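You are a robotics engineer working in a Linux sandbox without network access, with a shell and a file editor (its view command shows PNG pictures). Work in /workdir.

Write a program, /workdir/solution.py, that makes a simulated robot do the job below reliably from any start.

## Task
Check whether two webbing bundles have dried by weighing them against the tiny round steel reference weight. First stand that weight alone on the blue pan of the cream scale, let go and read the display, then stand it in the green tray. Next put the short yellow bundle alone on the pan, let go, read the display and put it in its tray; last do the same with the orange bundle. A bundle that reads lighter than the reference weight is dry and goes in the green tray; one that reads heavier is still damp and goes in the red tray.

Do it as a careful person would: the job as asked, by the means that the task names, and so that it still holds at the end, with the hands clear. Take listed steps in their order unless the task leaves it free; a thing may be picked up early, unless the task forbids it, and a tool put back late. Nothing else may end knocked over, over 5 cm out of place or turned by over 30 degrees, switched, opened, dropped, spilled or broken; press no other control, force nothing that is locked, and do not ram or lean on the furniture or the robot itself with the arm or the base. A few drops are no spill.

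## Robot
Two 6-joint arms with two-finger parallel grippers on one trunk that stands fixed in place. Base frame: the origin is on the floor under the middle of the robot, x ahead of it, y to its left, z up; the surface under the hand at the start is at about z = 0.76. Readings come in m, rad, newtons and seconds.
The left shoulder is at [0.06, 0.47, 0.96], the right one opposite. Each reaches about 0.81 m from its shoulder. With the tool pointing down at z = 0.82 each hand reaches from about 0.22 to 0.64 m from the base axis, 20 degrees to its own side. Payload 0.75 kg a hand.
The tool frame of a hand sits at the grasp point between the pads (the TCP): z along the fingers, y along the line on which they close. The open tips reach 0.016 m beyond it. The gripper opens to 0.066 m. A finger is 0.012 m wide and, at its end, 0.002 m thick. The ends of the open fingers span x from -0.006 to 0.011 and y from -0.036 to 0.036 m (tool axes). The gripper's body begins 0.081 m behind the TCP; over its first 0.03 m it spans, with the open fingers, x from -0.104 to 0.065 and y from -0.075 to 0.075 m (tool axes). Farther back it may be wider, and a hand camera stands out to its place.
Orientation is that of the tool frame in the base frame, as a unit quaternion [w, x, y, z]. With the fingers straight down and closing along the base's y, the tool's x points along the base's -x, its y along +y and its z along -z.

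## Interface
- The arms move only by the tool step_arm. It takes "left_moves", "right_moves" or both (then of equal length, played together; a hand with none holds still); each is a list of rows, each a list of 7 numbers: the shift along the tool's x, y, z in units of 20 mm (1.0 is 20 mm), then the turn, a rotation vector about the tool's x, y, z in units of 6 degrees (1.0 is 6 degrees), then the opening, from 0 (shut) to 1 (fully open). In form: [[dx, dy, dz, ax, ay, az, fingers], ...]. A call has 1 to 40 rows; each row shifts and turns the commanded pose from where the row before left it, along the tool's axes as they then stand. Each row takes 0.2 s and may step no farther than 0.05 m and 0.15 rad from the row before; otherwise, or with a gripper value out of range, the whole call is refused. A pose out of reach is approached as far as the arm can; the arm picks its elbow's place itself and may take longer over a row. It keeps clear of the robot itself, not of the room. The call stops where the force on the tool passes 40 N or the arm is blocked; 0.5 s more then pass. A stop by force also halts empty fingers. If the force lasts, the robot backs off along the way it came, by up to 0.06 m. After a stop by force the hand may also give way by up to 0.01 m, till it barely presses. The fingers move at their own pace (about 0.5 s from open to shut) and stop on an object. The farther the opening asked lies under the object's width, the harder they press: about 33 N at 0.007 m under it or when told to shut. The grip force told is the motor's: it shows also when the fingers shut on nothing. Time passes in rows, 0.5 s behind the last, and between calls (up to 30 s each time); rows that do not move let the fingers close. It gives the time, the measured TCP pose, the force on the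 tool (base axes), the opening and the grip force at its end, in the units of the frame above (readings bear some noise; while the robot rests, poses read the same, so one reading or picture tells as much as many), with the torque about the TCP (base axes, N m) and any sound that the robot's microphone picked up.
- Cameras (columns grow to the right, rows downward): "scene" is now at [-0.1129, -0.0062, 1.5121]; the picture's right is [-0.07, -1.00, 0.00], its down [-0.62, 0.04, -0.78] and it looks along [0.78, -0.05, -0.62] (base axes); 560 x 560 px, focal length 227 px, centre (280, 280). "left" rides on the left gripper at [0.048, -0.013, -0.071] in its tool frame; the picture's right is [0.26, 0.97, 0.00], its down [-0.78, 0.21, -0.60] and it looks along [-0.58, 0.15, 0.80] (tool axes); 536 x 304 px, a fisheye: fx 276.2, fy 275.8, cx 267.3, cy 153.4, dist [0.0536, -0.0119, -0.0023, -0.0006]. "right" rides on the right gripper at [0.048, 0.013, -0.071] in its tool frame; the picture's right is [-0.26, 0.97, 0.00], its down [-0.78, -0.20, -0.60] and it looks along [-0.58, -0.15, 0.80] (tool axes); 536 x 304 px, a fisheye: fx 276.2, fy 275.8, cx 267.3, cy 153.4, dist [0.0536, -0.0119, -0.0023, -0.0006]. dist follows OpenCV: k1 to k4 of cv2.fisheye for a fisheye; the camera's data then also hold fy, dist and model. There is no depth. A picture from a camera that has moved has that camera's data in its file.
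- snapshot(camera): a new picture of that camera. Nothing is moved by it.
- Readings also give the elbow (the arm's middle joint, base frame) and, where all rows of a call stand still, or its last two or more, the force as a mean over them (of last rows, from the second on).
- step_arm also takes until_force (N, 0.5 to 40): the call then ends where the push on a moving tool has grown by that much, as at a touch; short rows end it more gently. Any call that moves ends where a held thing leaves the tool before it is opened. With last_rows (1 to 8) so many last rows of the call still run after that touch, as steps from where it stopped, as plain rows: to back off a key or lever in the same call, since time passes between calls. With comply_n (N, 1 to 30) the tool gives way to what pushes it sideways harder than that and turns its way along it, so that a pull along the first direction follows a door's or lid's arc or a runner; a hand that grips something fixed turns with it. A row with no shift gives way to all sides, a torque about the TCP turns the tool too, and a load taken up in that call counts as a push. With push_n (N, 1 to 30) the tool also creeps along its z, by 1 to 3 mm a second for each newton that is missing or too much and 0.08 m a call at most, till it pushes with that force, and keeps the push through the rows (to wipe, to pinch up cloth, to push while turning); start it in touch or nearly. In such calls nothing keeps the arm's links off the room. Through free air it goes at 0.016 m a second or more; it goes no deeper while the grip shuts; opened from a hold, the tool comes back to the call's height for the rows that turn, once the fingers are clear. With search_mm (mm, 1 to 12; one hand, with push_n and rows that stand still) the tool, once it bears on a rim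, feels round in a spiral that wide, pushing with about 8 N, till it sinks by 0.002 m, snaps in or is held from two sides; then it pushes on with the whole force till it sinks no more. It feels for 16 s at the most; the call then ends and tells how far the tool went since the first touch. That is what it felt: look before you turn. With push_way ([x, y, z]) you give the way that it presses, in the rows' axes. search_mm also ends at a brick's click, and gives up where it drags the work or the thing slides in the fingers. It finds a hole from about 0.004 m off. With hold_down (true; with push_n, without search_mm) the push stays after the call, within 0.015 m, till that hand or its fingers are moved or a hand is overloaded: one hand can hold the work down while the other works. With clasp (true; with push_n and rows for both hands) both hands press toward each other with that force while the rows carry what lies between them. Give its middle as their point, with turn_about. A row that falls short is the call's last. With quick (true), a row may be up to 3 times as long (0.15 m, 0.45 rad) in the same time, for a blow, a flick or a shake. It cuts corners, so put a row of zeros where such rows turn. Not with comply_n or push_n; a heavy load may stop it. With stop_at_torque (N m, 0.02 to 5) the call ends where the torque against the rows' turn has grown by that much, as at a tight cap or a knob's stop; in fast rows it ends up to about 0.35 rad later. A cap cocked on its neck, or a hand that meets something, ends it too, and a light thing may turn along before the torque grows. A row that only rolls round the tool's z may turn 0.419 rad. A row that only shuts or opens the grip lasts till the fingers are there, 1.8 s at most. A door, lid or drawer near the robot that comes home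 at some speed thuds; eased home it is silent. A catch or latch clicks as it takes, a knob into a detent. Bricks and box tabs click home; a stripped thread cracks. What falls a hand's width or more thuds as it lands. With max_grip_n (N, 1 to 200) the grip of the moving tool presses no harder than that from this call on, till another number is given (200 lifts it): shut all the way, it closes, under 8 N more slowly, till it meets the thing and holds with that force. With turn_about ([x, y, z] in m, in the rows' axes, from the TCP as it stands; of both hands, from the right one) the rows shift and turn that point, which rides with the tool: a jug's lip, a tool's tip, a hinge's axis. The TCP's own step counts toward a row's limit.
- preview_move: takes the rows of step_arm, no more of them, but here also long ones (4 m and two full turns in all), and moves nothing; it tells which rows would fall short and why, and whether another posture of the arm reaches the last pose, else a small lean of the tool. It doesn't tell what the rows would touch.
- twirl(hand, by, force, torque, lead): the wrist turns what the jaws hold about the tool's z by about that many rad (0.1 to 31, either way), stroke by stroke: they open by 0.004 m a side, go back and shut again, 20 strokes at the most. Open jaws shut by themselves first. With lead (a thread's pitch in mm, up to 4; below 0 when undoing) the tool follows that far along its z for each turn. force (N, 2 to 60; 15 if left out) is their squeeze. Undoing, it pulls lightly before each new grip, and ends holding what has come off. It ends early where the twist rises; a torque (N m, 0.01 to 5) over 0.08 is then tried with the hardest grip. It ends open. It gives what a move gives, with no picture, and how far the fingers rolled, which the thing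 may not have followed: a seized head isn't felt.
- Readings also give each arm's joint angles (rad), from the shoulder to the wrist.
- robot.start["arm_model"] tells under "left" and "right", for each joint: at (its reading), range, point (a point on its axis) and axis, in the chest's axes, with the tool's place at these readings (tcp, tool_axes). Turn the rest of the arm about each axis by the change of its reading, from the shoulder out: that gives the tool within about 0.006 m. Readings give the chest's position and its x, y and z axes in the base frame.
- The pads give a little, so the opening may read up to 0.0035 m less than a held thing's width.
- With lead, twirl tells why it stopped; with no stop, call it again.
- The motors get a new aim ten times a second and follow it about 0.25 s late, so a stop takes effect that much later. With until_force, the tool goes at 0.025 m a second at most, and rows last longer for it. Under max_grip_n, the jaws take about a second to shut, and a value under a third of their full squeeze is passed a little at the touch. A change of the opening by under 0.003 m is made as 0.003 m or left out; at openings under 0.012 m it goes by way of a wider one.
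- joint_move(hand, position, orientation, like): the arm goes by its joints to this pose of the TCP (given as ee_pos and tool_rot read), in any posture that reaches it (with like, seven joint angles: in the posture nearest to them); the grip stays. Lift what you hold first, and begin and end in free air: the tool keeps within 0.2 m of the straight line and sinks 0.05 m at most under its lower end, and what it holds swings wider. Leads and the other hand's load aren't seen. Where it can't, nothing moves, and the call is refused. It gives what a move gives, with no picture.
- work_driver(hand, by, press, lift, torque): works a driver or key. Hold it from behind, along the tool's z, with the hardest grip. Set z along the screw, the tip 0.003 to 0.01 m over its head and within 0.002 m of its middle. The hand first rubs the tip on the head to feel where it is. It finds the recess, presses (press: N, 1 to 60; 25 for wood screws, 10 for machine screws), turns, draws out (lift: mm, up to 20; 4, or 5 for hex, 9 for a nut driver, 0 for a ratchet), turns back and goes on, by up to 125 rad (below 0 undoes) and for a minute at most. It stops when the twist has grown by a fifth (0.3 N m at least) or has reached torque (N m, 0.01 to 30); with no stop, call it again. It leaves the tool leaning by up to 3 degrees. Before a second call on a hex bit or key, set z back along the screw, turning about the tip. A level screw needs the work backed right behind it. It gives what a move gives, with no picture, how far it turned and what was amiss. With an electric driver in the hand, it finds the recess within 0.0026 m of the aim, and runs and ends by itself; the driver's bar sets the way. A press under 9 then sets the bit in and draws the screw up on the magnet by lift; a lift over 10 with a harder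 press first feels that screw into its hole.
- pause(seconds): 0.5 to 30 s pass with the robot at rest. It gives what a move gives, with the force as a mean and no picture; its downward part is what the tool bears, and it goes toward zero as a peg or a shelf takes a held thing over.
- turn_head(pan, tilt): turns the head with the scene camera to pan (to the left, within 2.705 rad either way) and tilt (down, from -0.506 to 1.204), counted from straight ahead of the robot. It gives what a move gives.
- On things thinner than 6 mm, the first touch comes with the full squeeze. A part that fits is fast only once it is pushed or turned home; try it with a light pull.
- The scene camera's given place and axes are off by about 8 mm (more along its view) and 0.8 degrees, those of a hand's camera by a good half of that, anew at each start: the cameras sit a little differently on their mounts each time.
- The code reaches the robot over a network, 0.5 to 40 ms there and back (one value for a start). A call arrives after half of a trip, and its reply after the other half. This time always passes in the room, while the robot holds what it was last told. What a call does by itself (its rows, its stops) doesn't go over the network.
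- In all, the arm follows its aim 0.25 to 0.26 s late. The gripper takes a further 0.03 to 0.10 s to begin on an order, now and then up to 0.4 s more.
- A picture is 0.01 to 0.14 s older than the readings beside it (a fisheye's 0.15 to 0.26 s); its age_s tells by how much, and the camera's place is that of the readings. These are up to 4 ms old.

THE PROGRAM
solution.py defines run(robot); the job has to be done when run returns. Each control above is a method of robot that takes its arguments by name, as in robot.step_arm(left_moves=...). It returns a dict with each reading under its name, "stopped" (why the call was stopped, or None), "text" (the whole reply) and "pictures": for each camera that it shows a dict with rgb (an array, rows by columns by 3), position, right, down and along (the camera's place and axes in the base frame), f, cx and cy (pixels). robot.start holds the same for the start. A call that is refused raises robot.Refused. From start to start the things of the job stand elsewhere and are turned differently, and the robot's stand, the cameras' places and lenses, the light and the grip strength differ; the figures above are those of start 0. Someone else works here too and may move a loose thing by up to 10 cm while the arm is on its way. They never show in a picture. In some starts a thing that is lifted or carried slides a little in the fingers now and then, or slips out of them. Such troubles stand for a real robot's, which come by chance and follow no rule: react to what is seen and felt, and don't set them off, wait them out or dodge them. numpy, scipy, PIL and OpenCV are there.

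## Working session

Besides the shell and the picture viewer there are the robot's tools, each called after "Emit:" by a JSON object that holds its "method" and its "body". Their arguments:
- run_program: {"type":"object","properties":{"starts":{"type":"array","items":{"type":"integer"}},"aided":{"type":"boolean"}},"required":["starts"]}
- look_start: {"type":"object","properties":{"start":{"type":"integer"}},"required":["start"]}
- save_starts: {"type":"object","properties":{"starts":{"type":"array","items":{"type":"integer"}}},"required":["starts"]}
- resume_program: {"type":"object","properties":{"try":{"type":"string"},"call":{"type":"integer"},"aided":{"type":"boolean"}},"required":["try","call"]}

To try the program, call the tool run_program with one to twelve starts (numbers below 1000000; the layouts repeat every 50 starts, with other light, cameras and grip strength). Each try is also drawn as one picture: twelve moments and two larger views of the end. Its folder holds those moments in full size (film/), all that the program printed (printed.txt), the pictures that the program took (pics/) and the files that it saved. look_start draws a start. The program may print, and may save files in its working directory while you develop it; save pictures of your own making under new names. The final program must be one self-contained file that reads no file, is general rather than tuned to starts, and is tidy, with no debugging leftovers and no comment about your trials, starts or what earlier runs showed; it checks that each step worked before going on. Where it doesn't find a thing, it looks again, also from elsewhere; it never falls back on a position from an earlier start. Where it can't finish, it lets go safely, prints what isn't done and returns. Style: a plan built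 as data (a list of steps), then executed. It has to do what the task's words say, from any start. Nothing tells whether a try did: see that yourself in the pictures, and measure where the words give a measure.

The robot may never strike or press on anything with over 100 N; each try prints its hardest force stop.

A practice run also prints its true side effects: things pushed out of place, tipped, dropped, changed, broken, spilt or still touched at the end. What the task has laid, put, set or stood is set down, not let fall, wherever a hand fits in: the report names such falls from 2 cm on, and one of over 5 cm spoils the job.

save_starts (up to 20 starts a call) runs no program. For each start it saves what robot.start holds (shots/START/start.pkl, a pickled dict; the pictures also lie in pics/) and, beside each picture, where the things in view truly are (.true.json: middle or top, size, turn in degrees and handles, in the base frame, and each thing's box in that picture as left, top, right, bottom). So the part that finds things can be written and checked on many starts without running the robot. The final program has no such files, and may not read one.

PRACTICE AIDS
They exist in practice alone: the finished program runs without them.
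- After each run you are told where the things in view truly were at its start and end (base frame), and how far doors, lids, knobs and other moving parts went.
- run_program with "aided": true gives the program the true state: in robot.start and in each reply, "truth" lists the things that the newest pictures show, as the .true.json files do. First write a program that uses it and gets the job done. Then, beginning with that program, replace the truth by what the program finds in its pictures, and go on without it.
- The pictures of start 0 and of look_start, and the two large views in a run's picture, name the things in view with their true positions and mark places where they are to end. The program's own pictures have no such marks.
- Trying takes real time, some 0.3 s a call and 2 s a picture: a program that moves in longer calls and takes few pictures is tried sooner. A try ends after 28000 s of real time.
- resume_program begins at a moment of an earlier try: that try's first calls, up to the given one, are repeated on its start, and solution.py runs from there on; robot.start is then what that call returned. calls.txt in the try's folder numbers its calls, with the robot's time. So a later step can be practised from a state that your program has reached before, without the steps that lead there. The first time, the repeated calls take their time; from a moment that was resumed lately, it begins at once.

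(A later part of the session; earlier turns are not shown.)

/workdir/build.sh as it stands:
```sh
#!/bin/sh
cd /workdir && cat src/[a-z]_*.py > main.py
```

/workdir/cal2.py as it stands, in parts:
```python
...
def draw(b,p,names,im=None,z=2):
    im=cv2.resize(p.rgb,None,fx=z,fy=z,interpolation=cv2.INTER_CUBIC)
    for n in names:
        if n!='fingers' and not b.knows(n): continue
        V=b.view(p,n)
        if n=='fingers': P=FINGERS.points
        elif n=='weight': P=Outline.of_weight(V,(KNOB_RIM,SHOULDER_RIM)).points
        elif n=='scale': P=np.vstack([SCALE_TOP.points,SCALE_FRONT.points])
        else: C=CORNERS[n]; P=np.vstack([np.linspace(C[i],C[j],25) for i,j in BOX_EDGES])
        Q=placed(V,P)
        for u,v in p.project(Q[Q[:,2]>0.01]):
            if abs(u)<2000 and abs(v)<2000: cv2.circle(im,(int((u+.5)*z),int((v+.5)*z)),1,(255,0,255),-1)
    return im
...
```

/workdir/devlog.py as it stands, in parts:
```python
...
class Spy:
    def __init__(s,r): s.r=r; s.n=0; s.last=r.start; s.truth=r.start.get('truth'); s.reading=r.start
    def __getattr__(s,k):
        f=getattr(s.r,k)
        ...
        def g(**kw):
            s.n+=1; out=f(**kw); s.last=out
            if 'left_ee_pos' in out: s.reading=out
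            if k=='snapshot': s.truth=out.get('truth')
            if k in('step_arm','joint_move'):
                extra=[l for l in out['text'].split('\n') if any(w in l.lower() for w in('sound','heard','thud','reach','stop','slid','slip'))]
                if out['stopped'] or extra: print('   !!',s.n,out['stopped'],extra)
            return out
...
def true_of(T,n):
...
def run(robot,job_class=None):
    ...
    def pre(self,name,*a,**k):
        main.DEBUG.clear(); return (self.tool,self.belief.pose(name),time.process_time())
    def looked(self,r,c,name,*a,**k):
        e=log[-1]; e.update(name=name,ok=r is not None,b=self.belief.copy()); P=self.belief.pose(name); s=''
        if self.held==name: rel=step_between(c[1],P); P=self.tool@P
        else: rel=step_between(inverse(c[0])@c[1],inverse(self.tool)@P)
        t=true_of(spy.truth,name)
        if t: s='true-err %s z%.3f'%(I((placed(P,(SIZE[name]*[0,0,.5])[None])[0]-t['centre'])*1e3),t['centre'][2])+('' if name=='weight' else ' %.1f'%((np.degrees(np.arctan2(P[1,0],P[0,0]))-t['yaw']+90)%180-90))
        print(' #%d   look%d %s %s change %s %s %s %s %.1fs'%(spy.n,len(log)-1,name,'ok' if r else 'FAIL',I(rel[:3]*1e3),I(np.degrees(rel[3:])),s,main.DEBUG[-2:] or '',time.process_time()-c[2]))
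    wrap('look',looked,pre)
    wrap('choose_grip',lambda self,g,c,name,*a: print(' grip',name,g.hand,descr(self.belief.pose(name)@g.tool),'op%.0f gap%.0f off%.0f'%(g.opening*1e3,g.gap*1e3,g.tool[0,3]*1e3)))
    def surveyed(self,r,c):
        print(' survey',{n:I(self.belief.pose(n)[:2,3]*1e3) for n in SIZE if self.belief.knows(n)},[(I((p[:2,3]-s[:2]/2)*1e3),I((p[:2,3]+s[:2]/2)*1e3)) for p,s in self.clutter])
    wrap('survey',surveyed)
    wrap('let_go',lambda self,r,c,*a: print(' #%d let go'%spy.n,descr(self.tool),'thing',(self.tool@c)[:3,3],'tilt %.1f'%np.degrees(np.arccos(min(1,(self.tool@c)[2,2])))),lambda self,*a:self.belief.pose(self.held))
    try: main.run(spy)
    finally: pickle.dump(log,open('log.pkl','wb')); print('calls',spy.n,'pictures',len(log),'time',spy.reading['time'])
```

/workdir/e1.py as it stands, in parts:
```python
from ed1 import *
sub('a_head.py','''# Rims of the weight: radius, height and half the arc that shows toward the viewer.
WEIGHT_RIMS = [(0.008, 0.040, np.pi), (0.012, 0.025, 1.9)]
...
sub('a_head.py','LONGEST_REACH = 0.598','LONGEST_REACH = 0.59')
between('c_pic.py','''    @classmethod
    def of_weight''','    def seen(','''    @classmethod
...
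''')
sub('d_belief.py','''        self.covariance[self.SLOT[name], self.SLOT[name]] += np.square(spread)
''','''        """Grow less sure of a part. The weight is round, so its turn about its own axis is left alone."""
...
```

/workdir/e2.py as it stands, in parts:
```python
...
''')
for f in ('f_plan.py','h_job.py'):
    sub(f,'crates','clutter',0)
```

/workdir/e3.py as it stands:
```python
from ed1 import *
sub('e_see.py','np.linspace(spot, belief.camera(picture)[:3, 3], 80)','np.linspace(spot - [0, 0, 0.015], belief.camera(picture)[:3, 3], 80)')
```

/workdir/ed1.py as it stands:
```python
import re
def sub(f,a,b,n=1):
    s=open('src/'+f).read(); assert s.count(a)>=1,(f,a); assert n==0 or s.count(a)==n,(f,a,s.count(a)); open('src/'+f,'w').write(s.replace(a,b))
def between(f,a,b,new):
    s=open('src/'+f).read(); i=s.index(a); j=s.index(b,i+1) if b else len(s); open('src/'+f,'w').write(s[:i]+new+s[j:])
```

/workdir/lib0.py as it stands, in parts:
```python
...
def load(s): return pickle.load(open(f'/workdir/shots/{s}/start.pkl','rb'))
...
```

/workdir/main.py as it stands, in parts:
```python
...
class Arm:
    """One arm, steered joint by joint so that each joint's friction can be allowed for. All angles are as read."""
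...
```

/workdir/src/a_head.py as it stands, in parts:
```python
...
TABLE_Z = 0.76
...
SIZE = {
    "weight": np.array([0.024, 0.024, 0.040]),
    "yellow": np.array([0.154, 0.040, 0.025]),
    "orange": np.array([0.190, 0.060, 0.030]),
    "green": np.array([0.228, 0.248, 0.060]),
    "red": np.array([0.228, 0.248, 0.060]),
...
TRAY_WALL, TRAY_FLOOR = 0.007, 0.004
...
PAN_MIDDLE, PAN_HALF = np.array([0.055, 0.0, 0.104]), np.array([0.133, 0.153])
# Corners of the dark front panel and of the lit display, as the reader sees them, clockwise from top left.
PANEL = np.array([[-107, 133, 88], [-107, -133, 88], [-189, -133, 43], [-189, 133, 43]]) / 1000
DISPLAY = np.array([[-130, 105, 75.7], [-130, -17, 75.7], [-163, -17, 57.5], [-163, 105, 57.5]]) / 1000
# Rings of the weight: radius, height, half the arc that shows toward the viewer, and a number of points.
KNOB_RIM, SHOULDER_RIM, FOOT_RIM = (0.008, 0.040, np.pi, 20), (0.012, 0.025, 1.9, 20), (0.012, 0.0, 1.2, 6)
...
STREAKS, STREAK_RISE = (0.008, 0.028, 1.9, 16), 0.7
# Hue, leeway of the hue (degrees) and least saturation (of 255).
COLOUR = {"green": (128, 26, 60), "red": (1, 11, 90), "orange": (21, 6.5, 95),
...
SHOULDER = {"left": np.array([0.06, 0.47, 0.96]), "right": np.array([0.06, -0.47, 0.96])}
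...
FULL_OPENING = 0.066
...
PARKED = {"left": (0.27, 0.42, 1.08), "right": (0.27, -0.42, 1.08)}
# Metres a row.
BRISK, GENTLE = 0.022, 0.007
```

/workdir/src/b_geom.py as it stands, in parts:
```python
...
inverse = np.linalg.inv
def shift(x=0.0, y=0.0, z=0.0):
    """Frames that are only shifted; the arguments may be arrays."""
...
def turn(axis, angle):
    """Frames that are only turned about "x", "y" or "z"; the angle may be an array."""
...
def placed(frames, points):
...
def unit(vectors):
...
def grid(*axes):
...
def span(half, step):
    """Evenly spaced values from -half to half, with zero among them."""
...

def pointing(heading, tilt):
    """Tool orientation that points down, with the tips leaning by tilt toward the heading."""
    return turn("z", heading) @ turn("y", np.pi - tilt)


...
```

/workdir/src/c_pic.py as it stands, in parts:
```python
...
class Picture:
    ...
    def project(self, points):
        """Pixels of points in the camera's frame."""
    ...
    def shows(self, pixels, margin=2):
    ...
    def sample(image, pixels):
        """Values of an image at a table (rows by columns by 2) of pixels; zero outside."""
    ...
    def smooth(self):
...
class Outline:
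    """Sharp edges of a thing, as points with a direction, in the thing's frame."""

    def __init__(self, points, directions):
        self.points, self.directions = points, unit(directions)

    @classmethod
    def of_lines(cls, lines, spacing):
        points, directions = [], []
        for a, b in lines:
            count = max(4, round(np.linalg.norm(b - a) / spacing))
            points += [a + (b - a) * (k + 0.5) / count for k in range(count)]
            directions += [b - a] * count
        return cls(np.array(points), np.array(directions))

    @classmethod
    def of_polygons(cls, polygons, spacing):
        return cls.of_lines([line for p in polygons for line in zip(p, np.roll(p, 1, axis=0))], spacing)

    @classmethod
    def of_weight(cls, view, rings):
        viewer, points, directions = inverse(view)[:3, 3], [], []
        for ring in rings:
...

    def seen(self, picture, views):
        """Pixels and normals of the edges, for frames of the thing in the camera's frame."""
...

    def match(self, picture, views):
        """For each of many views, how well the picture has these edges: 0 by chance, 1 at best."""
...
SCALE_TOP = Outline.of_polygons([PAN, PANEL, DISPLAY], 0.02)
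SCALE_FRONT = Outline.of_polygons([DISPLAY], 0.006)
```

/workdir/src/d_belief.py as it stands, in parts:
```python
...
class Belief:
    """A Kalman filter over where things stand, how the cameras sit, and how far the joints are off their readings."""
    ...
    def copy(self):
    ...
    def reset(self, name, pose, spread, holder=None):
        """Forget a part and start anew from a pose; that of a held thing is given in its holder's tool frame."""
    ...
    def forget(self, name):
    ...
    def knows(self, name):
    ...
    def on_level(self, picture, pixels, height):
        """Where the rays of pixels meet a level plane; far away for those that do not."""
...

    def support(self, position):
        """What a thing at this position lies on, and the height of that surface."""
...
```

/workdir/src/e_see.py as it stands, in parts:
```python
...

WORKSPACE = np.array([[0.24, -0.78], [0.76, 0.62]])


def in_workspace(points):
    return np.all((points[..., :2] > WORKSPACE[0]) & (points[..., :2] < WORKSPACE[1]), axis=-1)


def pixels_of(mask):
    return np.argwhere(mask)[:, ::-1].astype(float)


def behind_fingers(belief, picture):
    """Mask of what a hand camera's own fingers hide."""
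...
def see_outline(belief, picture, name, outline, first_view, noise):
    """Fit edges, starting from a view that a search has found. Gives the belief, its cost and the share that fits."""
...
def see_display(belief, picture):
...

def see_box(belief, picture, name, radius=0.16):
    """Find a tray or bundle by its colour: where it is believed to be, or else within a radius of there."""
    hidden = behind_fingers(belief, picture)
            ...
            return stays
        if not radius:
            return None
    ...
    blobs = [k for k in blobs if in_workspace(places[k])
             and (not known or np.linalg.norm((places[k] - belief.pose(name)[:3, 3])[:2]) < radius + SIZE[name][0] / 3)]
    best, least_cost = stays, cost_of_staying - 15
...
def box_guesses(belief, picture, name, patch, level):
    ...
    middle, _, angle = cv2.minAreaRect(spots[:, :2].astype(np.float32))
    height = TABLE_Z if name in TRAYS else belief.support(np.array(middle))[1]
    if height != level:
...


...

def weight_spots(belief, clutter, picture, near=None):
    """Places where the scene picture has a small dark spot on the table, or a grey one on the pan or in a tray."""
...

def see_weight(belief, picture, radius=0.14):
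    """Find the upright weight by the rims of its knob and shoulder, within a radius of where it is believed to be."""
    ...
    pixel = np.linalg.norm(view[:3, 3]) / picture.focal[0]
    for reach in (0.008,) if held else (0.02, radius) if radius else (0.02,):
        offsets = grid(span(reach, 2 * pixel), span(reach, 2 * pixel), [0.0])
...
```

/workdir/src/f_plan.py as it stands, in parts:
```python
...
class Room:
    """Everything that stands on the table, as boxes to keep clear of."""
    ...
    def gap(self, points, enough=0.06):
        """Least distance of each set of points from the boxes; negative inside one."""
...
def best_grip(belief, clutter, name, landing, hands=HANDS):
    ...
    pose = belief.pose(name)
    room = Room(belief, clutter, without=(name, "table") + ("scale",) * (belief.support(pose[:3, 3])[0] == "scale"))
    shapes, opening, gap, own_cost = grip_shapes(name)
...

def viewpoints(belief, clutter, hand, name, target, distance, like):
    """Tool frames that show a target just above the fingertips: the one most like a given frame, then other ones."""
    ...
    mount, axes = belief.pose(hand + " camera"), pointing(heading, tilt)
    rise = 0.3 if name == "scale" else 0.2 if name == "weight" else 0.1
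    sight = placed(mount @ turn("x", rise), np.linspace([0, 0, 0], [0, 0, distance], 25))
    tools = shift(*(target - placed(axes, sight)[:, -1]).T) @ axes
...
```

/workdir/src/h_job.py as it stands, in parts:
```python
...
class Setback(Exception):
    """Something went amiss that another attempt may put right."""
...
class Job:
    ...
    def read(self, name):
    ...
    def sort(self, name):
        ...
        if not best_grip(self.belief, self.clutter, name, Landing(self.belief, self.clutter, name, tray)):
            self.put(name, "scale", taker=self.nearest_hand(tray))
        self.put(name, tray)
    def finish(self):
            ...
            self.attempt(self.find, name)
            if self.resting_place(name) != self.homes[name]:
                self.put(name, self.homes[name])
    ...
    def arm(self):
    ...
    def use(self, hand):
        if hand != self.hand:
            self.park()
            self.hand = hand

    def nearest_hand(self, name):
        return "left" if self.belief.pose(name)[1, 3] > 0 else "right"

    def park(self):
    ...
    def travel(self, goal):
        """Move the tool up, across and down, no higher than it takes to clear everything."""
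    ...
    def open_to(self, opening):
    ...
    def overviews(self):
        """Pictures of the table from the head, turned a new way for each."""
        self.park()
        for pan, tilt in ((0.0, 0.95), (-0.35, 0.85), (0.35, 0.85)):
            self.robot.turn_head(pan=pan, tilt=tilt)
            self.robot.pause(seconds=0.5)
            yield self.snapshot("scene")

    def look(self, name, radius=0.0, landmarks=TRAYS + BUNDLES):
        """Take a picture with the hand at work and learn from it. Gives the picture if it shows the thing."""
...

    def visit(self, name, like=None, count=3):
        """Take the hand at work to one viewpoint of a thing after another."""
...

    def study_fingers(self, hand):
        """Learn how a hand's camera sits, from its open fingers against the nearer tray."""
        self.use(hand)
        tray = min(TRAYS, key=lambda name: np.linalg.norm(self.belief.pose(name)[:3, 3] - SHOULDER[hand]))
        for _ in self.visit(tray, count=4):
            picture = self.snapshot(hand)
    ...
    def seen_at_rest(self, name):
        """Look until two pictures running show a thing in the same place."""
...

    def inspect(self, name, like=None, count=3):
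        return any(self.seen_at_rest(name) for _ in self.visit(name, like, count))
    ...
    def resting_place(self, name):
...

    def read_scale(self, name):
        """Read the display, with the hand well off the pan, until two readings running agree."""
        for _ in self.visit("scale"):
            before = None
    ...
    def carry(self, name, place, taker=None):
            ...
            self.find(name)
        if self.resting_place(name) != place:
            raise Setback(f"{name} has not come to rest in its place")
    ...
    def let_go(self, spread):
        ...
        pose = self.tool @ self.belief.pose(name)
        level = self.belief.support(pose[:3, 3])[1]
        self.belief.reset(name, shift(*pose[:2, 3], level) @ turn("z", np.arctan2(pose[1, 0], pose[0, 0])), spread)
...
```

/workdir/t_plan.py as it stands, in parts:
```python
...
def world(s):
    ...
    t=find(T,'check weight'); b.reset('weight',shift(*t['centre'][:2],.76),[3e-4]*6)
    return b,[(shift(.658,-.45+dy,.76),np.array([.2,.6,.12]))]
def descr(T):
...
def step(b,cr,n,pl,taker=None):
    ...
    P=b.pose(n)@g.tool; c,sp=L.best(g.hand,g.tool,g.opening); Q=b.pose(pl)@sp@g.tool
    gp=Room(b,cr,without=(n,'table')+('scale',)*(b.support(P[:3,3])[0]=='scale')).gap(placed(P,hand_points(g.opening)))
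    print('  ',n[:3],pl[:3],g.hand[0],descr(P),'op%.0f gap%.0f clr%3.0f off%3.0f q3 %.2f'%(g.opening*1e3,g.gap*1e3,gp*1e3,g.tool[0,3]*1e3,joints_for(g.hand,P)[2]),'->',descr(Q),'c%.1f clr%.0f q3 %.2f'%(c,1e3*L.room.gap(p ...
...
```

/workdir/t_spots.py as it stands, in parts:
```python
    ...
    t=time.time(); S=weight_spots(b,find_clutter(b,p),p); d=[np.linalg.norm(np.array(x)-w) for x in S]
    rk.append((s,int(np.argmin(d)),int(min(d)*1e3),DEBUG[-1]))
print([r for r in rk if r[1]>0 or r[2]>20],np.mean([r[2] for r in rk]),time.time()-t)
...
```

View /workdir/v/m.png

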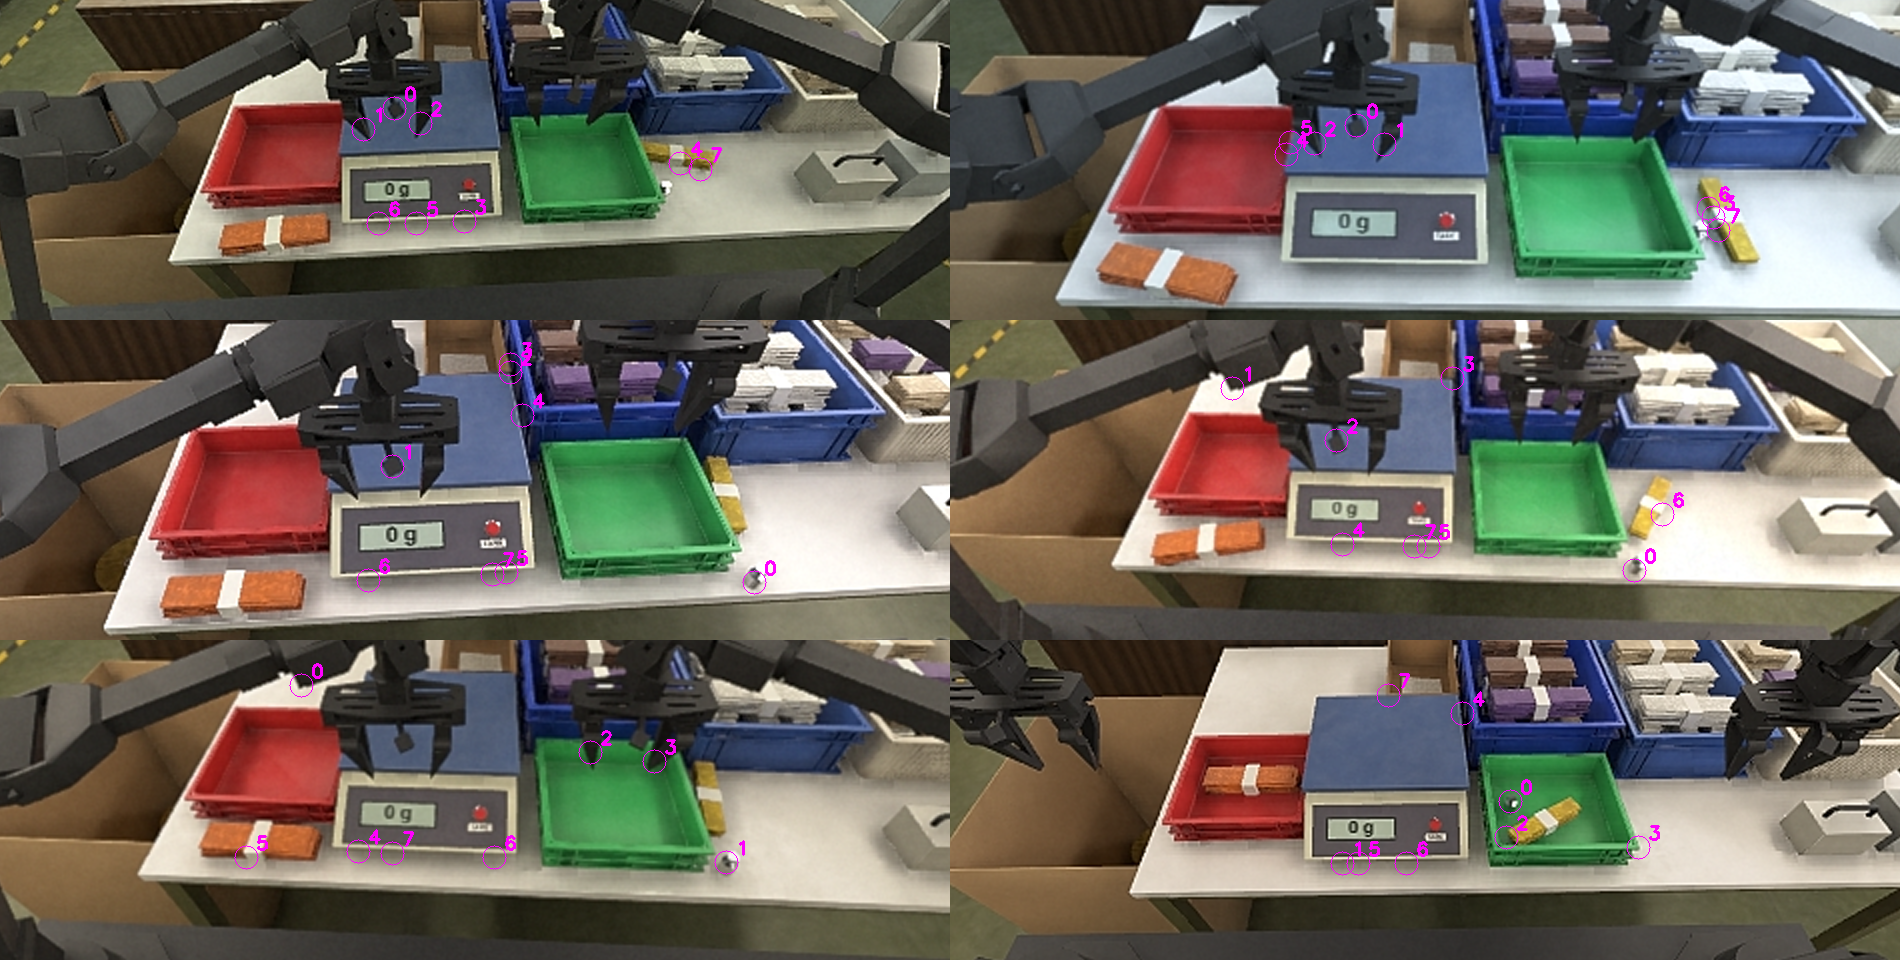

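```bash
cd /workdir && cat > e4.py <<'E'
from ed1 import *
between('a_head.py','# Rings of the weight','# Hue, leeway','''# Rings round the weight: radius, height, half the arc that shows toward the viewer, and a number of points.
KNOB_RIM, SHOULDER_RIM, FOOT_RIM = (0.008, 0.040, np.pi, 20), (0.012, 0.025, 1.9, 20), (0.012, 0.0, 1.2, 6)
# Its polished shoulder mirrors the room as streaks that run up toward the neck.
STREAKS, STREAK_RISE = (0.008, 0.028, 1.9, 16), 0.7
''')
sub('a_head.py','# Metres a row.','''# How a hand camera looks at a thing: from how far, and at what angle above its axis.
GAZE = {"weight": (0.17, 0.2), "yellow": (0.23, 0.1), "orange": (0.26, 0.1), "scale": (0.2, 0.3)}
WIDE_GAZE = (0.28, 0.1)
# Metres a row.''')
between('c_pic.py','''    @classmethod
    def of_weight''','    def seen(','''    @classmethod
    def of_rings(cls, rings):
        """Rings of the weight, for a viewer who lies toward +x."""
        points, directions = [], []
        for ring in rings:
            radius, height, arc, count = ring
            for angle in arc * np.linspace(-0.95, 0.95, count):
                x, y = np.cos(angle), np.sin(angle)
                points.append([radius * x, radius * y, height])
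                directions.append([-x, -y, STREAK_RISE] if ring is STREAKS else [-y, x, 0])
        return cls(np.array(points), np.array(directions))

    def moved(self, pose):
        return Outline(placed(pose, self.points), self.directions @ pose[:3, :3].T)

''')
sub('c_pic.py','SCALE_FRONT = Outline.of_polygons([DISPLAY], 0.006)\n','''SCALE_FRONT = Outline.of_polygons([DISPLAY], 0.006)
WEIGHT_RIMS = Outline.of_rings([KNOB_RIM, SHOULDER_RIM])
WEIGHT_LOOKS = Outline.of_rings([KNOB_RIM, SHOULDER_RIM, FOOT_RIM, STREAKS])
''')
between('d_belief.py','    def support(',None,'''    def covers(self, place, points):
        """Whether points lie over the scale's pan or a tray."""
        if not self.knows(place):
            return np.zeros(np.shape(points)[:-1], bool)
        pose = self.pose(place)
        local = (points[..., :2] - pose[:2, 3]) @ pose[:2, :2]
        middle, half = (PAN_MIDDLE[:2], PAN_HALF) if place == "scale" else (0, SIZE[place][:2] / 2)
        return np.all(np.abs(local - middle) < half, axis=-1)

    def level(self, points):
        """Height of the surface that a thing rests on at these points."""
        return np.select([self.covers(place, points) for place in LEVEL], list(LEVEL.values()), TABLE_Z)

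    def resting_at(self, picture, pixels, rise):
        """Where a thing would rest that shows at these pixels with a part this high, and which pixels those are."""
        spots, indices = [], []
        for level in {TABLE_Z, *LEVEL.values()}:
            points = self.on_level(picture, pixels, level + rise) - [0, 0, rise]
            indices.append(np.flatnonzero((self.level(points) == level) & in_workspace(points)))
            spots.append(points[indices[-1]])
        return np.vstack(spots), np.concatenate(indices)
''')
sub('a_head.py','# Corners of the dark front','''LEVEL = {"scale": TABLE_Z + PAN_MIDDLE[2], "green": TABLE_Z + TRAY_FLOOR, "red": TABLE_Z + TRAY_FLOOR}
# Least and greatest x and y of the part of the bench that the hands can work on.
WORKSPACE = np.array([[0.24, -0.78], [0.76, 0.62]])
# Corners of the dark front''')
between('e_see.py','WORKSPACE = ','def pixels_of','')
sub('b_geom.py','def pointing(','''def in_workspace(points):
    return np.all((points[..., :2] > WORKSPACE[0]) & (points[..., :2] < WORKSPACE[1]), axis=-1)


def pointing(''')
sub('e_see.py','belief.support(np.array(middle))[1]','float(belief.level(np.array(middle)))')
sub('e_see.py','''def see_box(belief, picture, name, radius=0.16):
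    """Find a tray or bundle by its colour: where it is believed to be, or else within a radius of there."""''','''def see_box(belief, picture, name, search=True):
    """Find a tray or bundle by its colour: where it is believed to be or, with a search, elsewhere."""''')
sub('e_see.py','if not radius:','if not search:')
sub('e_see.py','< radius + SIZE[name][0] / 3)]','< 0.24)]')
between('e_see.py','def weight_spots',None,'''def dark_spots(belief, clutter, picture):
    """Places where the scene picture has a small dark spot on the bare table, as the weight makes, likeliest first."""
    whiteness = picture.smooth.min(2)
    dip = cv2.morphologyEx(whiteness, cv2.MORPH_BLACKHAT, np.ones((9, 9))) * (np.ptp(picture.smooth, axis=2) < 45)
    dip = cv2.GaussianBlur(dip, (0, 0), 1.2)
    peaks = pixels_of((dip == cv2.dilate(dip, np.ones((7, 7)))) & (dip > 8))
    angles = np.linspace(0, 2 * np.pi, 16, endpoint=False)
    around = picture.sample(whiteness, peaks[:, None] + 8 * np.c_[np.cos(angles), np.sin(angles)])
    scores = picture.sample(dip, peaks[None])[0] * np.median(around, axis=1) ** 2
    spots, indices = belief.resting_at(picture, peaks, 0.03)
    sights = np.linspace(spots + [0, 0, 0.015], belief.camera(picture)[:3, 3], 80, axis=1)
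    bare = (spots[:, 2] < TABLE_Z + 0.001) & (Room(belief, clutter, without=("table",)).gap(sights) > 0)
    return list(spots[bare][np.argsort(-scores[indices[bare]])])


def facing(views):
    """The turns about their own z that bring the x axes of these frames toward the camera."""
    toward = inverse(views)[..., :3, 3]
    return turn("z", np.arctan2(toward[..., 1], toward[..., 0]))


def fit_weight(belief, picture, reach):
    """Fit the weight's rims within a reach of where it is believed to be."""
    view = belief.view(picture, "weight")
    outline, toward = WEIGHT_LOOKS.moved(facing(view)), unit(inverse(view)[:3, 3])
    pixel = np.linalg.norm(view[:3, 3]) / picture.focal[0]
    offsets = grid(span(reach, 2 * pixel), span(reach, 2 * pixel), [0.0])
    offsets = offsets[np.argsort(-outline.match(picture, view @ shift(*offsets.T)))[:40]]
    offsets = (offsets[:, None] + grid(span(pixel, pixel), span(pixel, pixel), [0.0])).reshape(-1, 1, 3)
    offsets = (offsets + span(0.015, 0.005)[:, None] * toward).reshape(-1, 3)
    scores = outline.match(picture, view @ shift(*offsets.T))
    DEBUG.append((reach, round(float(scores.max()), 2)))
    if scores.max() < 0.34:
        return None
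    best = offsets[np.argmax(scores)]
    found = view @ shift(*best)
    rims = WEIGHT_RIMS.moved(facing(found))
    result, cost, share = see_outline(belief, picture, "weight", rims, found, 0.8)
    DEBUG.append((round(float(cost), 1), float(share)))
    if not belief.holder["weight"] and (cost > 25 or share < 0.5):
        shifted = belief.copy()
        shifted.reset("weight", belief.pose("weight") @ shift(*best[:2]), Belief.SHIFTED)
        result, cost, share = see_outline(shifted, picture, "weight", rims, found, 0.8)
    return result if share >= 0.5 else None


def see_weight(belief, picture, search=True):
    """Find the upright weight by its rims and streaks: where it is believed to be or, with a search, elsewhere."""
    result = fit_weight(belief, picture, 0.02) if belief.knows("weight") else None
    if result or not search:
        return result
    camera = belief.camera(picture)
    spots = belief.resting_at(picture, grid(*(np.arange(0.0, size, 2) for size in picture.size)), 0.03)[0]
    spots = spots[np.linalg.norm(spots - camera[:3, 3], axis=1) < 0.4]
    if not len(spots):
        return None
    views = inverse(camera) @ shift(*spots.T)
    shifted = belief.copy()
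    shifted.reset("weight", shift(*spots[np.argmax(WEIGHT_LOOKS.match(picture, views @ facing(views)))]), Belief.SHIFTED)
    return fit_weight(shifted, picture, 0.004)


def see(belief, picture, name, search):
    if name == "scale":
        return see_display(belief, picture)
    return see_weight(belief, picture, search) if name == "weight" else see_box(belief, picture, name, search)


DEBUG = []
''')
sub('f_plan.py','''("scale",) * (belief.support(pose[:3, 3])[0] == "scale"))''','''("scale",) * int(belief.covers("scale", pose[:3, 3])))''')
sub('f_plan.py','def viewpoints(belief, clutter, hand, name, target, distance, like):','def viewpoints(belief, clutter, hand, name, target, gaze, like):')
sub('f_plan.py','''    rise = 0.3 if name == "scale" else 0.2 if name == "weight" else 0.1
    sight = placed(mount @ turn("x", rise), np.linspace([0, 0, 0], [0, 0, distance], 25))''','''    sight = placed(mount @ turn("x", gaze[1]), np.linspace([0, 0, 0], [0, 0, gaze[0]], 25))''')
sub('h_job.py','''    def nearest_hand(self, name):
        return "left" if self.belief.pose(name)[1, 3] > 0 else "right"
''','''    def hand_for(self, position):
        return "left" if position[1] > self.belief.pose("scale")[1, 3] else "right"
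''')
sub('h_job.py','taker=self.nearest_hand(tray)','taker=self.hand_for(self.position(tray))')
sub('h_job.py','if self.resting_place(name) != self.homes[name]:','if not self.belief.covers(self.homes[name], self.position(name)):')
sub('h_job.py','if self.resting_place(name) != place:','if not self.belief.covers(place, self.position(name)):')
sub('h_job.py','self.belief.support(pose[:3, 3])[1]','self.belief.level(pose[:3, 3])')
sub('h_job.py','def look(self, name, radius=0.0,','def look(self, name, search=False,')
sub('h_job.py',', radius)',', search)',2)
sub('h_job.py','radius=0.14','search=True')
between('h_job.py','    def visit(','    def study_fingers','''    def position(self, name):
        return self.belief.pose(name)[:3, 3]

    def visit(self, name, count, like=None, spot=None):
        """Take the hand at work to one viewpoint of a thing after another; with a spot, to wide views of that."""
        middle = DISPLAY.mean(0) if name == "scale" else SIZE[name] * [0, 0, 0.6]
        target = placed(self.belief.pose(name), middle[None])[0] if spot is None else spot + middle
        if like is None:
            like = shift(*target) @ pointing(np.arctan2(*(target - SHOULDER[self.hand])[1::-1]), 0.2)
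        gaze = GAZE.get(name, WIDE_GAZE) if spot is None else WIDE_GAZE
        for tool in islice(viewpoints(self.belief, self.clutter, self.hand, name, target, gaze, like), count):
            self.travel(tool)
            self.open_to(FULL_OPENING)
            yield tool

''')
sub('h_job.py','np.linalg.norm(self.belief.pose(name)[:3, 3] - SHOULDER[hand])','np.linalg.norm(self.position(name) - SHOULDER[hand])')
sub('h_job.py','self.visit(tray, count=4)','self.visit(tray, 4)')
sub('h_job.py','self.visit("scale")','self.visit("scale", 3)')
between('h_job.py','    def inspect(','    def read_scale','''    def inspect(self, name, grip=None):
        """See a thing from close by, where it is believed to be; with a grip, from much the same side."""
        self.use(grip.hand if grip else self.hand_for(self.position(name)))
        like = self.belief.pose(name) @ grip.tool if grip else None
        return any(self.seen_at_rest(name) for _ in self.visit(name, 2, like))

    def leads(self, name, last):
        """Spots to search for a thing: where it was last, what the head camera suggests, and then the whole bench."""
        spots = [] if last is None else [last]
        yield from spots
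        for picture in islice(self.overviews(), 2):
            if name == "weight":
                hints = dark_spots(self.belief, self.clutter, picture)[:1]
            else:
                seen = see_box(self.belief, picture, name)
                hints = [seen.pose(name)[:3, 3]] if seen else []
            spots += hints
            yield from hints
        bench = grid(np.arange(0.35, 0.6, 0.12), np.arange(WORKSPACE[0, 1] + 0.1, WORKSPACE[1, 1], 0.16), [0.0])
        bench[:, 2] = self.belief.level(bench)
        bench = bench[Room(self.belief, self.clutter, without=tuple(SIZE)).gap(bench[:, None] + [0, 0, 0.02]) > 0]
        yield from sorted(bench, key=lambda spot: np.linalg.norm(spot - (spots[0] if spots else self.tool[:3, 3])))

    def find(self, name, grip=None):
        """See a thing from close by: where it is believed to be, or else wherever a search turns it up."""
        last = self.position(name) if self.belief.knows(name) else None
        if last is not None and self.inspect(name, grip):
            return
        self.belief.forget(name)
        for spot in self.leads(name, last):
            self.use(self.hand_for(spot))
            for _ in self.visit(name, 1, spot=spot):
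                if self.look(name, search=True) and self.inspect(name):
                    return
            self.belief.forget(name)
        raise Setback(f"{name} is not to be seen")

''')
sub('h_job.py','''        self.park()
        for pan, tilt in ((0.0, 0.95), (-0.35, 0.85), (0.35, 0.85)):
''','''        for pan, tilt in ((0.0, 0.95), (-0.35, 0.85), (0.35, 0.85)):
            self.park()
''')
E
python e4.py && ./build.sh && python - <<'E'
import re
s=open('/workdir/devlog.py').read()
s=s.replace("main.DEBUG.clear(); return (self.tool,self.belief.pose(name),time.process_time())","main.DEBUG.clear(); return (self.tool,self.belief.pose(name) if self.belief.knows(name) else np.eye(4),time.process_time())")
s=s.replace("P=self.belief.pose(name); s=''","P=self.belief.pose(name) if self.belief.knows(name) else np.eye(4); s=''")
s=s.replace("main.DEBUG[-2:]","main.DEBUG[-3:]")
s=s.replace("            if k in('step_arm','joint_move'):","            if k in('step_arm','joint_move','pause'):\n                s.moves.append((s.n,k,{a:b for a,b in out.items() if a not in('pictures','truth')}))")
s=s.replace("s.reading=r.start\n","s.reading=r.start; s.moves=[]\n")
s=s.replace("    try: main.run(spy)\n    finally: pickle.dump(log,open('log.pkl','wb'));","""    arm=[]; F=getattr(Arm.follow,'orig',Arm.follow)
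    def follow(self,corners,speed,free=True):
        lag=self.lag.copy(); r=F(self,corners,speed,free); arm.append(dict(n=spy.n,hand=self.hand,corners=np.array(corners),speed=speed,free=free,lag=lag,command=self.command,joints=self.joints,opening=self.opening,stopped=r)); return r
    follow.orig=F; Arm.follow=follow
    try: main.run(spy)
    finally: pickle.dump(log,open('log.pkl','wb')); pickle.dump((arm,spy.moves),open('arm.pkl','wb'));""")
open('/workdir/devlog.py','w').write(s)
for f in ('cal2.py','wc.py'):
    s=open('/workdir/'+f).read().replace('Outline.of_weight(V,(KNOB_RIM,SHOULDER_RIM))','WEIGHT_RIMS.moved(facing(V))'); open('/workdir/'+f,'w').write(s)
s=open('/workdir/t_spots.py').read().replace('weight_spots','dark_spots').replace('DEBUG[-1]','len(S)'); open('/workdir/t_spots.py','w').write(s)
s=open('/workdir/t_plan.py').read().replace("(b.support(P[:3,3])[0]=='scale')","int(b.covers('scale',P[:3,3]))").replace("np.array([.2,.6,.12]))]","np.array([.2,.6,.12])),(shift(.5,-.28+dy-.66,.76),np.array([.52,.4,.12]))]"); open('/workdir/t_plan.py','w').write(s)
E
python t_spots.py; cat > t_wide.py <<'E'
# whole-picture search for the weight in every logged hand picture
from cal2 import *
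import glob,sys,time
from devlog import true_of
for run in sys.argv[1:]:
  L=pickle.load(open(sorted(glob.glob(f'runs/*{run}'))[-1]+'/log.pkl','rb'))
  for i,e in enumerate(L):
    if e['p'].camera=='scene' or e['held']: continue
    b=(e['b'] or e['b0']).copy(); p=e['p']; t=true_of(e['truth'],'weight'); b.forget('weight'); DEBUG.clear(); t0=time.time()
    r=see_weight(b,p); s=''
    if t:
        c=placed(inverse(b.camera(p)),np.array([t['centre']])); uv=p.project(c)[0]; s='px %s dist %.2f %s'%(uv.round(),np.linalg.norm(c),'IN' if p.shows(uv,10) and not behind_fingers(b,p)[int(uv[1]),int(uv[0])] else '')
    print(i,e['name'],r and (r.pose('weight')[:2,3]-(t['centre'][:2] if t else 0)),DEBUG,s,'%.1fs'%(time.time()-t0))
E
python t_wide.py 008_start0 | head -64
```

```text
[(35, 1, 13, 52), (37, 4, 8, 46), (39, 1, 11, 64), (41, 0, 24, 39), (46, 18, 4, 52)] 12.2 0.06260943412780762
1 None None [(0.004, 0.22)] px [-98.  77.] dist 0.88  0.2s
2 None None [(0.004, 0.25)] px [75.  5.] dist 0.31  0.2s
4 weight [0.001 0.004] [(0.004, 0.54), (3.5, 0.9)] px [245.  92.] dist 0.18 IN 0.4s
5 weight [0.001 0.004] [(0.004, 0.54), (3.6, 0.925)] px [244.  92.] dist 0.18 IN 0.4s
6 weight [0.    0.004] [(0.004, 0.63), (2.8, 0.95)] px [262.  86.] dist 0.17 IN 0.3s
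7 weight [0.    0.004] [(0.004, 0.63), (3.1, 0.95)] px [262.  86.] dist 0.17 IN 0.3s
8 weight [0.001 0.003] [(0.004, 0.68), (2.6, 0.975)] px [262.  34.] dist 0.17 IN 0.3s
9 weight None [(0.004, 0.27)] px [ 128. -157.] dist 0.12  0.3s
10 weight None [(0.004, 0.3)] px [243. -64.] dist 0.15  0.3s
11 weight None [(0.004, 0.26)] px [365. -25.] dist 0.17  0.3s
13 weight [0.003 0.002] [(0.004, 0.51), (3.1, 0.95)] px [250. 103.] dist 0.19 IN 0.4s
14 weight [0.004 0.002] [(0.004, 0.48), (2.8, 0.9)] px [249. 100.] dist 0.19 IN 0.4s
15 weight [-0.001 -0.011] [(0.004, 0.49), (4.6, 0.65)] px [248.  23.] dist 0.17 IN 0.2s
16 weight [0.008 0.002] [(0.004, 0.73), (2.9, 0.9)] px [235.  67.] dist 0.13 IN 0.3s
17 weight [0.008 0.002] [(0.004, 0.63), (2.6, 0.875)] px [236.  64.] dist 0.12 IN 0.3s
20 weight [-0.006  0.01 ] [(0.004, 0.67), (3.3, 0.95)] px [225.  56.] dist 0.12 IN 0.4s
21 scale None [(0.004, 0.29)] px [ -1. 153.] dist 0.24  0.2s
22 scale None [(0.004, 0.29)] px [  1. 152.] dist 0.24  0.2s
23 weight [-0.008  0.009] [(0.004, 0.62), (3.7, 0.975)] px [241. 101.] dist 0.17 IN 0.3s
24 weight [-0.008  0.01 ] [(0.004, 0.62), (3.4, 0.95)] px [241. 102.] dist 0.17 IN 0.3s
25 weight [-0.008  0.009] [(0.004, 0.62), (2.4, 0.95)] px [238.  47.] dist 0.17 IN 0.3s
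26 weight [-0.007  0.01 ] [(0.004, 0.59), (2.6, 0.975)] px [228.  45.] dist 0.13 IN 0.4s
27 weight [-0.007  0.01 ] [(0.004, 0.59), (4.2, 0.925)] px [223.  57.] dist 0.12 IN 0.4s
30 weight [-0.005  0.009] [(0.004, 0.68), (1.8, 1.0)] px [243.  19.] dist 0.12 IN 0.3s
31 yellow None [(0.004, 0.3)] px [466. 161.] dist 0.36  0.3s
32 yellow None [(0.004, 0.28)] px [466. 160.] dist 0.36  0.4s
33 yellow None [(0.004, 0.26)] px [507. -60.] dist 0.28  0.3s
34 yellow None [(0.004, 0.27)] px [548. -76.] dist 0.26  0.3s
35 yellow None [(0.004, 0.18)] px [569. -61.] dist 0.26  0.4s
38 yellow None [(0.004, 0.19)] px [-20.  41.] dist 0.25  0.4s
39 scale [0.233 0.144] [(0.004, 0.36), (13.0, 0.5)] px [-59. -36.] dist 0.32  0.2s
40 scale [0.201 0.152] [(0.004, 0.35), (6.0, 0.475)] px [-57. -36.] dist 0.33  0.3s
41 yellow [-0.005  0.009] [(0.004, 0.61), (1.5, 0.7)] px [83. 14.] dist 0.30 IN 0.3s
42 yellow [-0.005  0.01 ] [(0.004, 0.61), (1.6, 0.7)] px [82. 14.] dist 0.30 IN 0.3s
43 yellow None [(0.004, 0.22)] px [15. -8.] dist 0.28  0.2s
44 yellow None [(0.004, 0.28)] px [-13. -14.] dist 0.25  0.3s
45 yellow None [(0.004, 0.25)] px [-25.  -2.] dist 0.24  0.4s
48 yellow None [(0.004, 0.31)] px [148. 118.] dist 0.16 IN 0.3s
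49 orange None [(0.004, 0.33)] px [-83.  44.] dist 0.57  0.3s
50 orange None [(0.004, 0.33)] px [-83.  44.] dist 0.57  0.3s
51 orange None [(0.004, 0.22)] px [ 277. -268.] dist 0.54  0.4s
52 orange None [(0.004, 0.25)] px [ 279. -268.] dist 0.55  0.4s
53 orange None [(0.004, 0.2)] px [ 275. -268.] dist 0.54  0.4s
56 orange None [(0.004, 0.28)] px [ 376. -147.] dist 0.34  0.5s
57 scale [-0.071  0.306] [(0.004, 0.36), (9.1, 0.6)] px [140. 196.] dist 0.46  0.3s
58 scale [-0.071  0.307] [(0.004, 0.36), (8.7, 0.65)] px [140. 196.] dist 0.47  0.3s
59 orange [-0.02   0.123] [(0.004, 0.38), (6.1, 0.775)] px [198. 194.] dist 0.52 IN 0.3s
60 orange [-0.021  0.124] [(0.004, 0.36), (7.1, 0.725)] px [198. 194.] dist 0.52 IN 0.3s
61 orange [0.01 0.14] [(0.004, 0.43), (9.5, 0.625)] px [220. 111.] dist 0.43 IN 0.3s
62 orange None [(0.004, 0.29)] px [216. 123.] dist 0.39 IN 0.3s
63 orange None [(0.004, 0.34)] px [211. 133.] dist 0.39 IN 0.3s
66 orange None [(0.004, 0.24)] px [185. 210.] dist 0.63 IN 0.3s
67 orange None [(0.004, 0.22)] px [-65.  94.] dist 0.60  0.3s
68 orange None [(0.004, 0.24)] px [-65.  93.] dist 0.60  0.3s
69 yellow None [(0.004, 0.28)] px [388. 147.] dist 0.22  0.3s
70 yellow None [(0.004, 0.27)] px [389. 147.] dist 0.22  0.3s
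73 weight None [(0.004, 0.25)] px [ 598. -109.] dist 0.52  0.2s
74 weight None [(0.004, 0.2)] px [ 289. -268.] dist 0.51  0.2s
76 weight None [(0.004, 0.23)] px [422. 233.] dist 0.34  0.4s
77 weight None [(0.004, 0.3)] px [272. 313.] dist 0.33  0.4s
80 weight None [(0.004, 0.32)] px [ 570. -140.] dist 0.48  0.3s
81 weight None [(0.004, 0.29)] px [640.  97.] dist 0.55  0.3s
82 weight None [(0.004, 0.2)] px [ 604. -100.] dist 0.52  0.2s
83 weight None [(0.004, 0.2)] px [ 286. -268.] dist 0.51  0.2s
```

```bash
cd /workdir && cat > e5.py <<'E'
from ed1 import *
sub('e_see.py','def fit_weight(belief, picture, reach):','def fit_weight(belief, picture, reach, least_match):')
sub('e_see.py','scores.max() < 0.34','scores.max() < least_match')
sub('e_see.py','fit_weight(belief, picture, 0.02)','fit_weight(belief, picture, 0.02, 0.34)')
sub('e_see.py','fit_weight(shifted, picture, 0.004)','fit_weight(shifted, picture, 0.004, 0.4)')
sub('e_see.py','axis=1) < 0.4]','axis=1) < 0.35]')
E
python e5.py && ./build.sh && python -m pyflakes main.py 2>/dev/null; cat solution.py
```

```text
import sys
sys.path.insert(0, '/workdir')
import devlog
def run(robot):
    devlog.run(robot)
```

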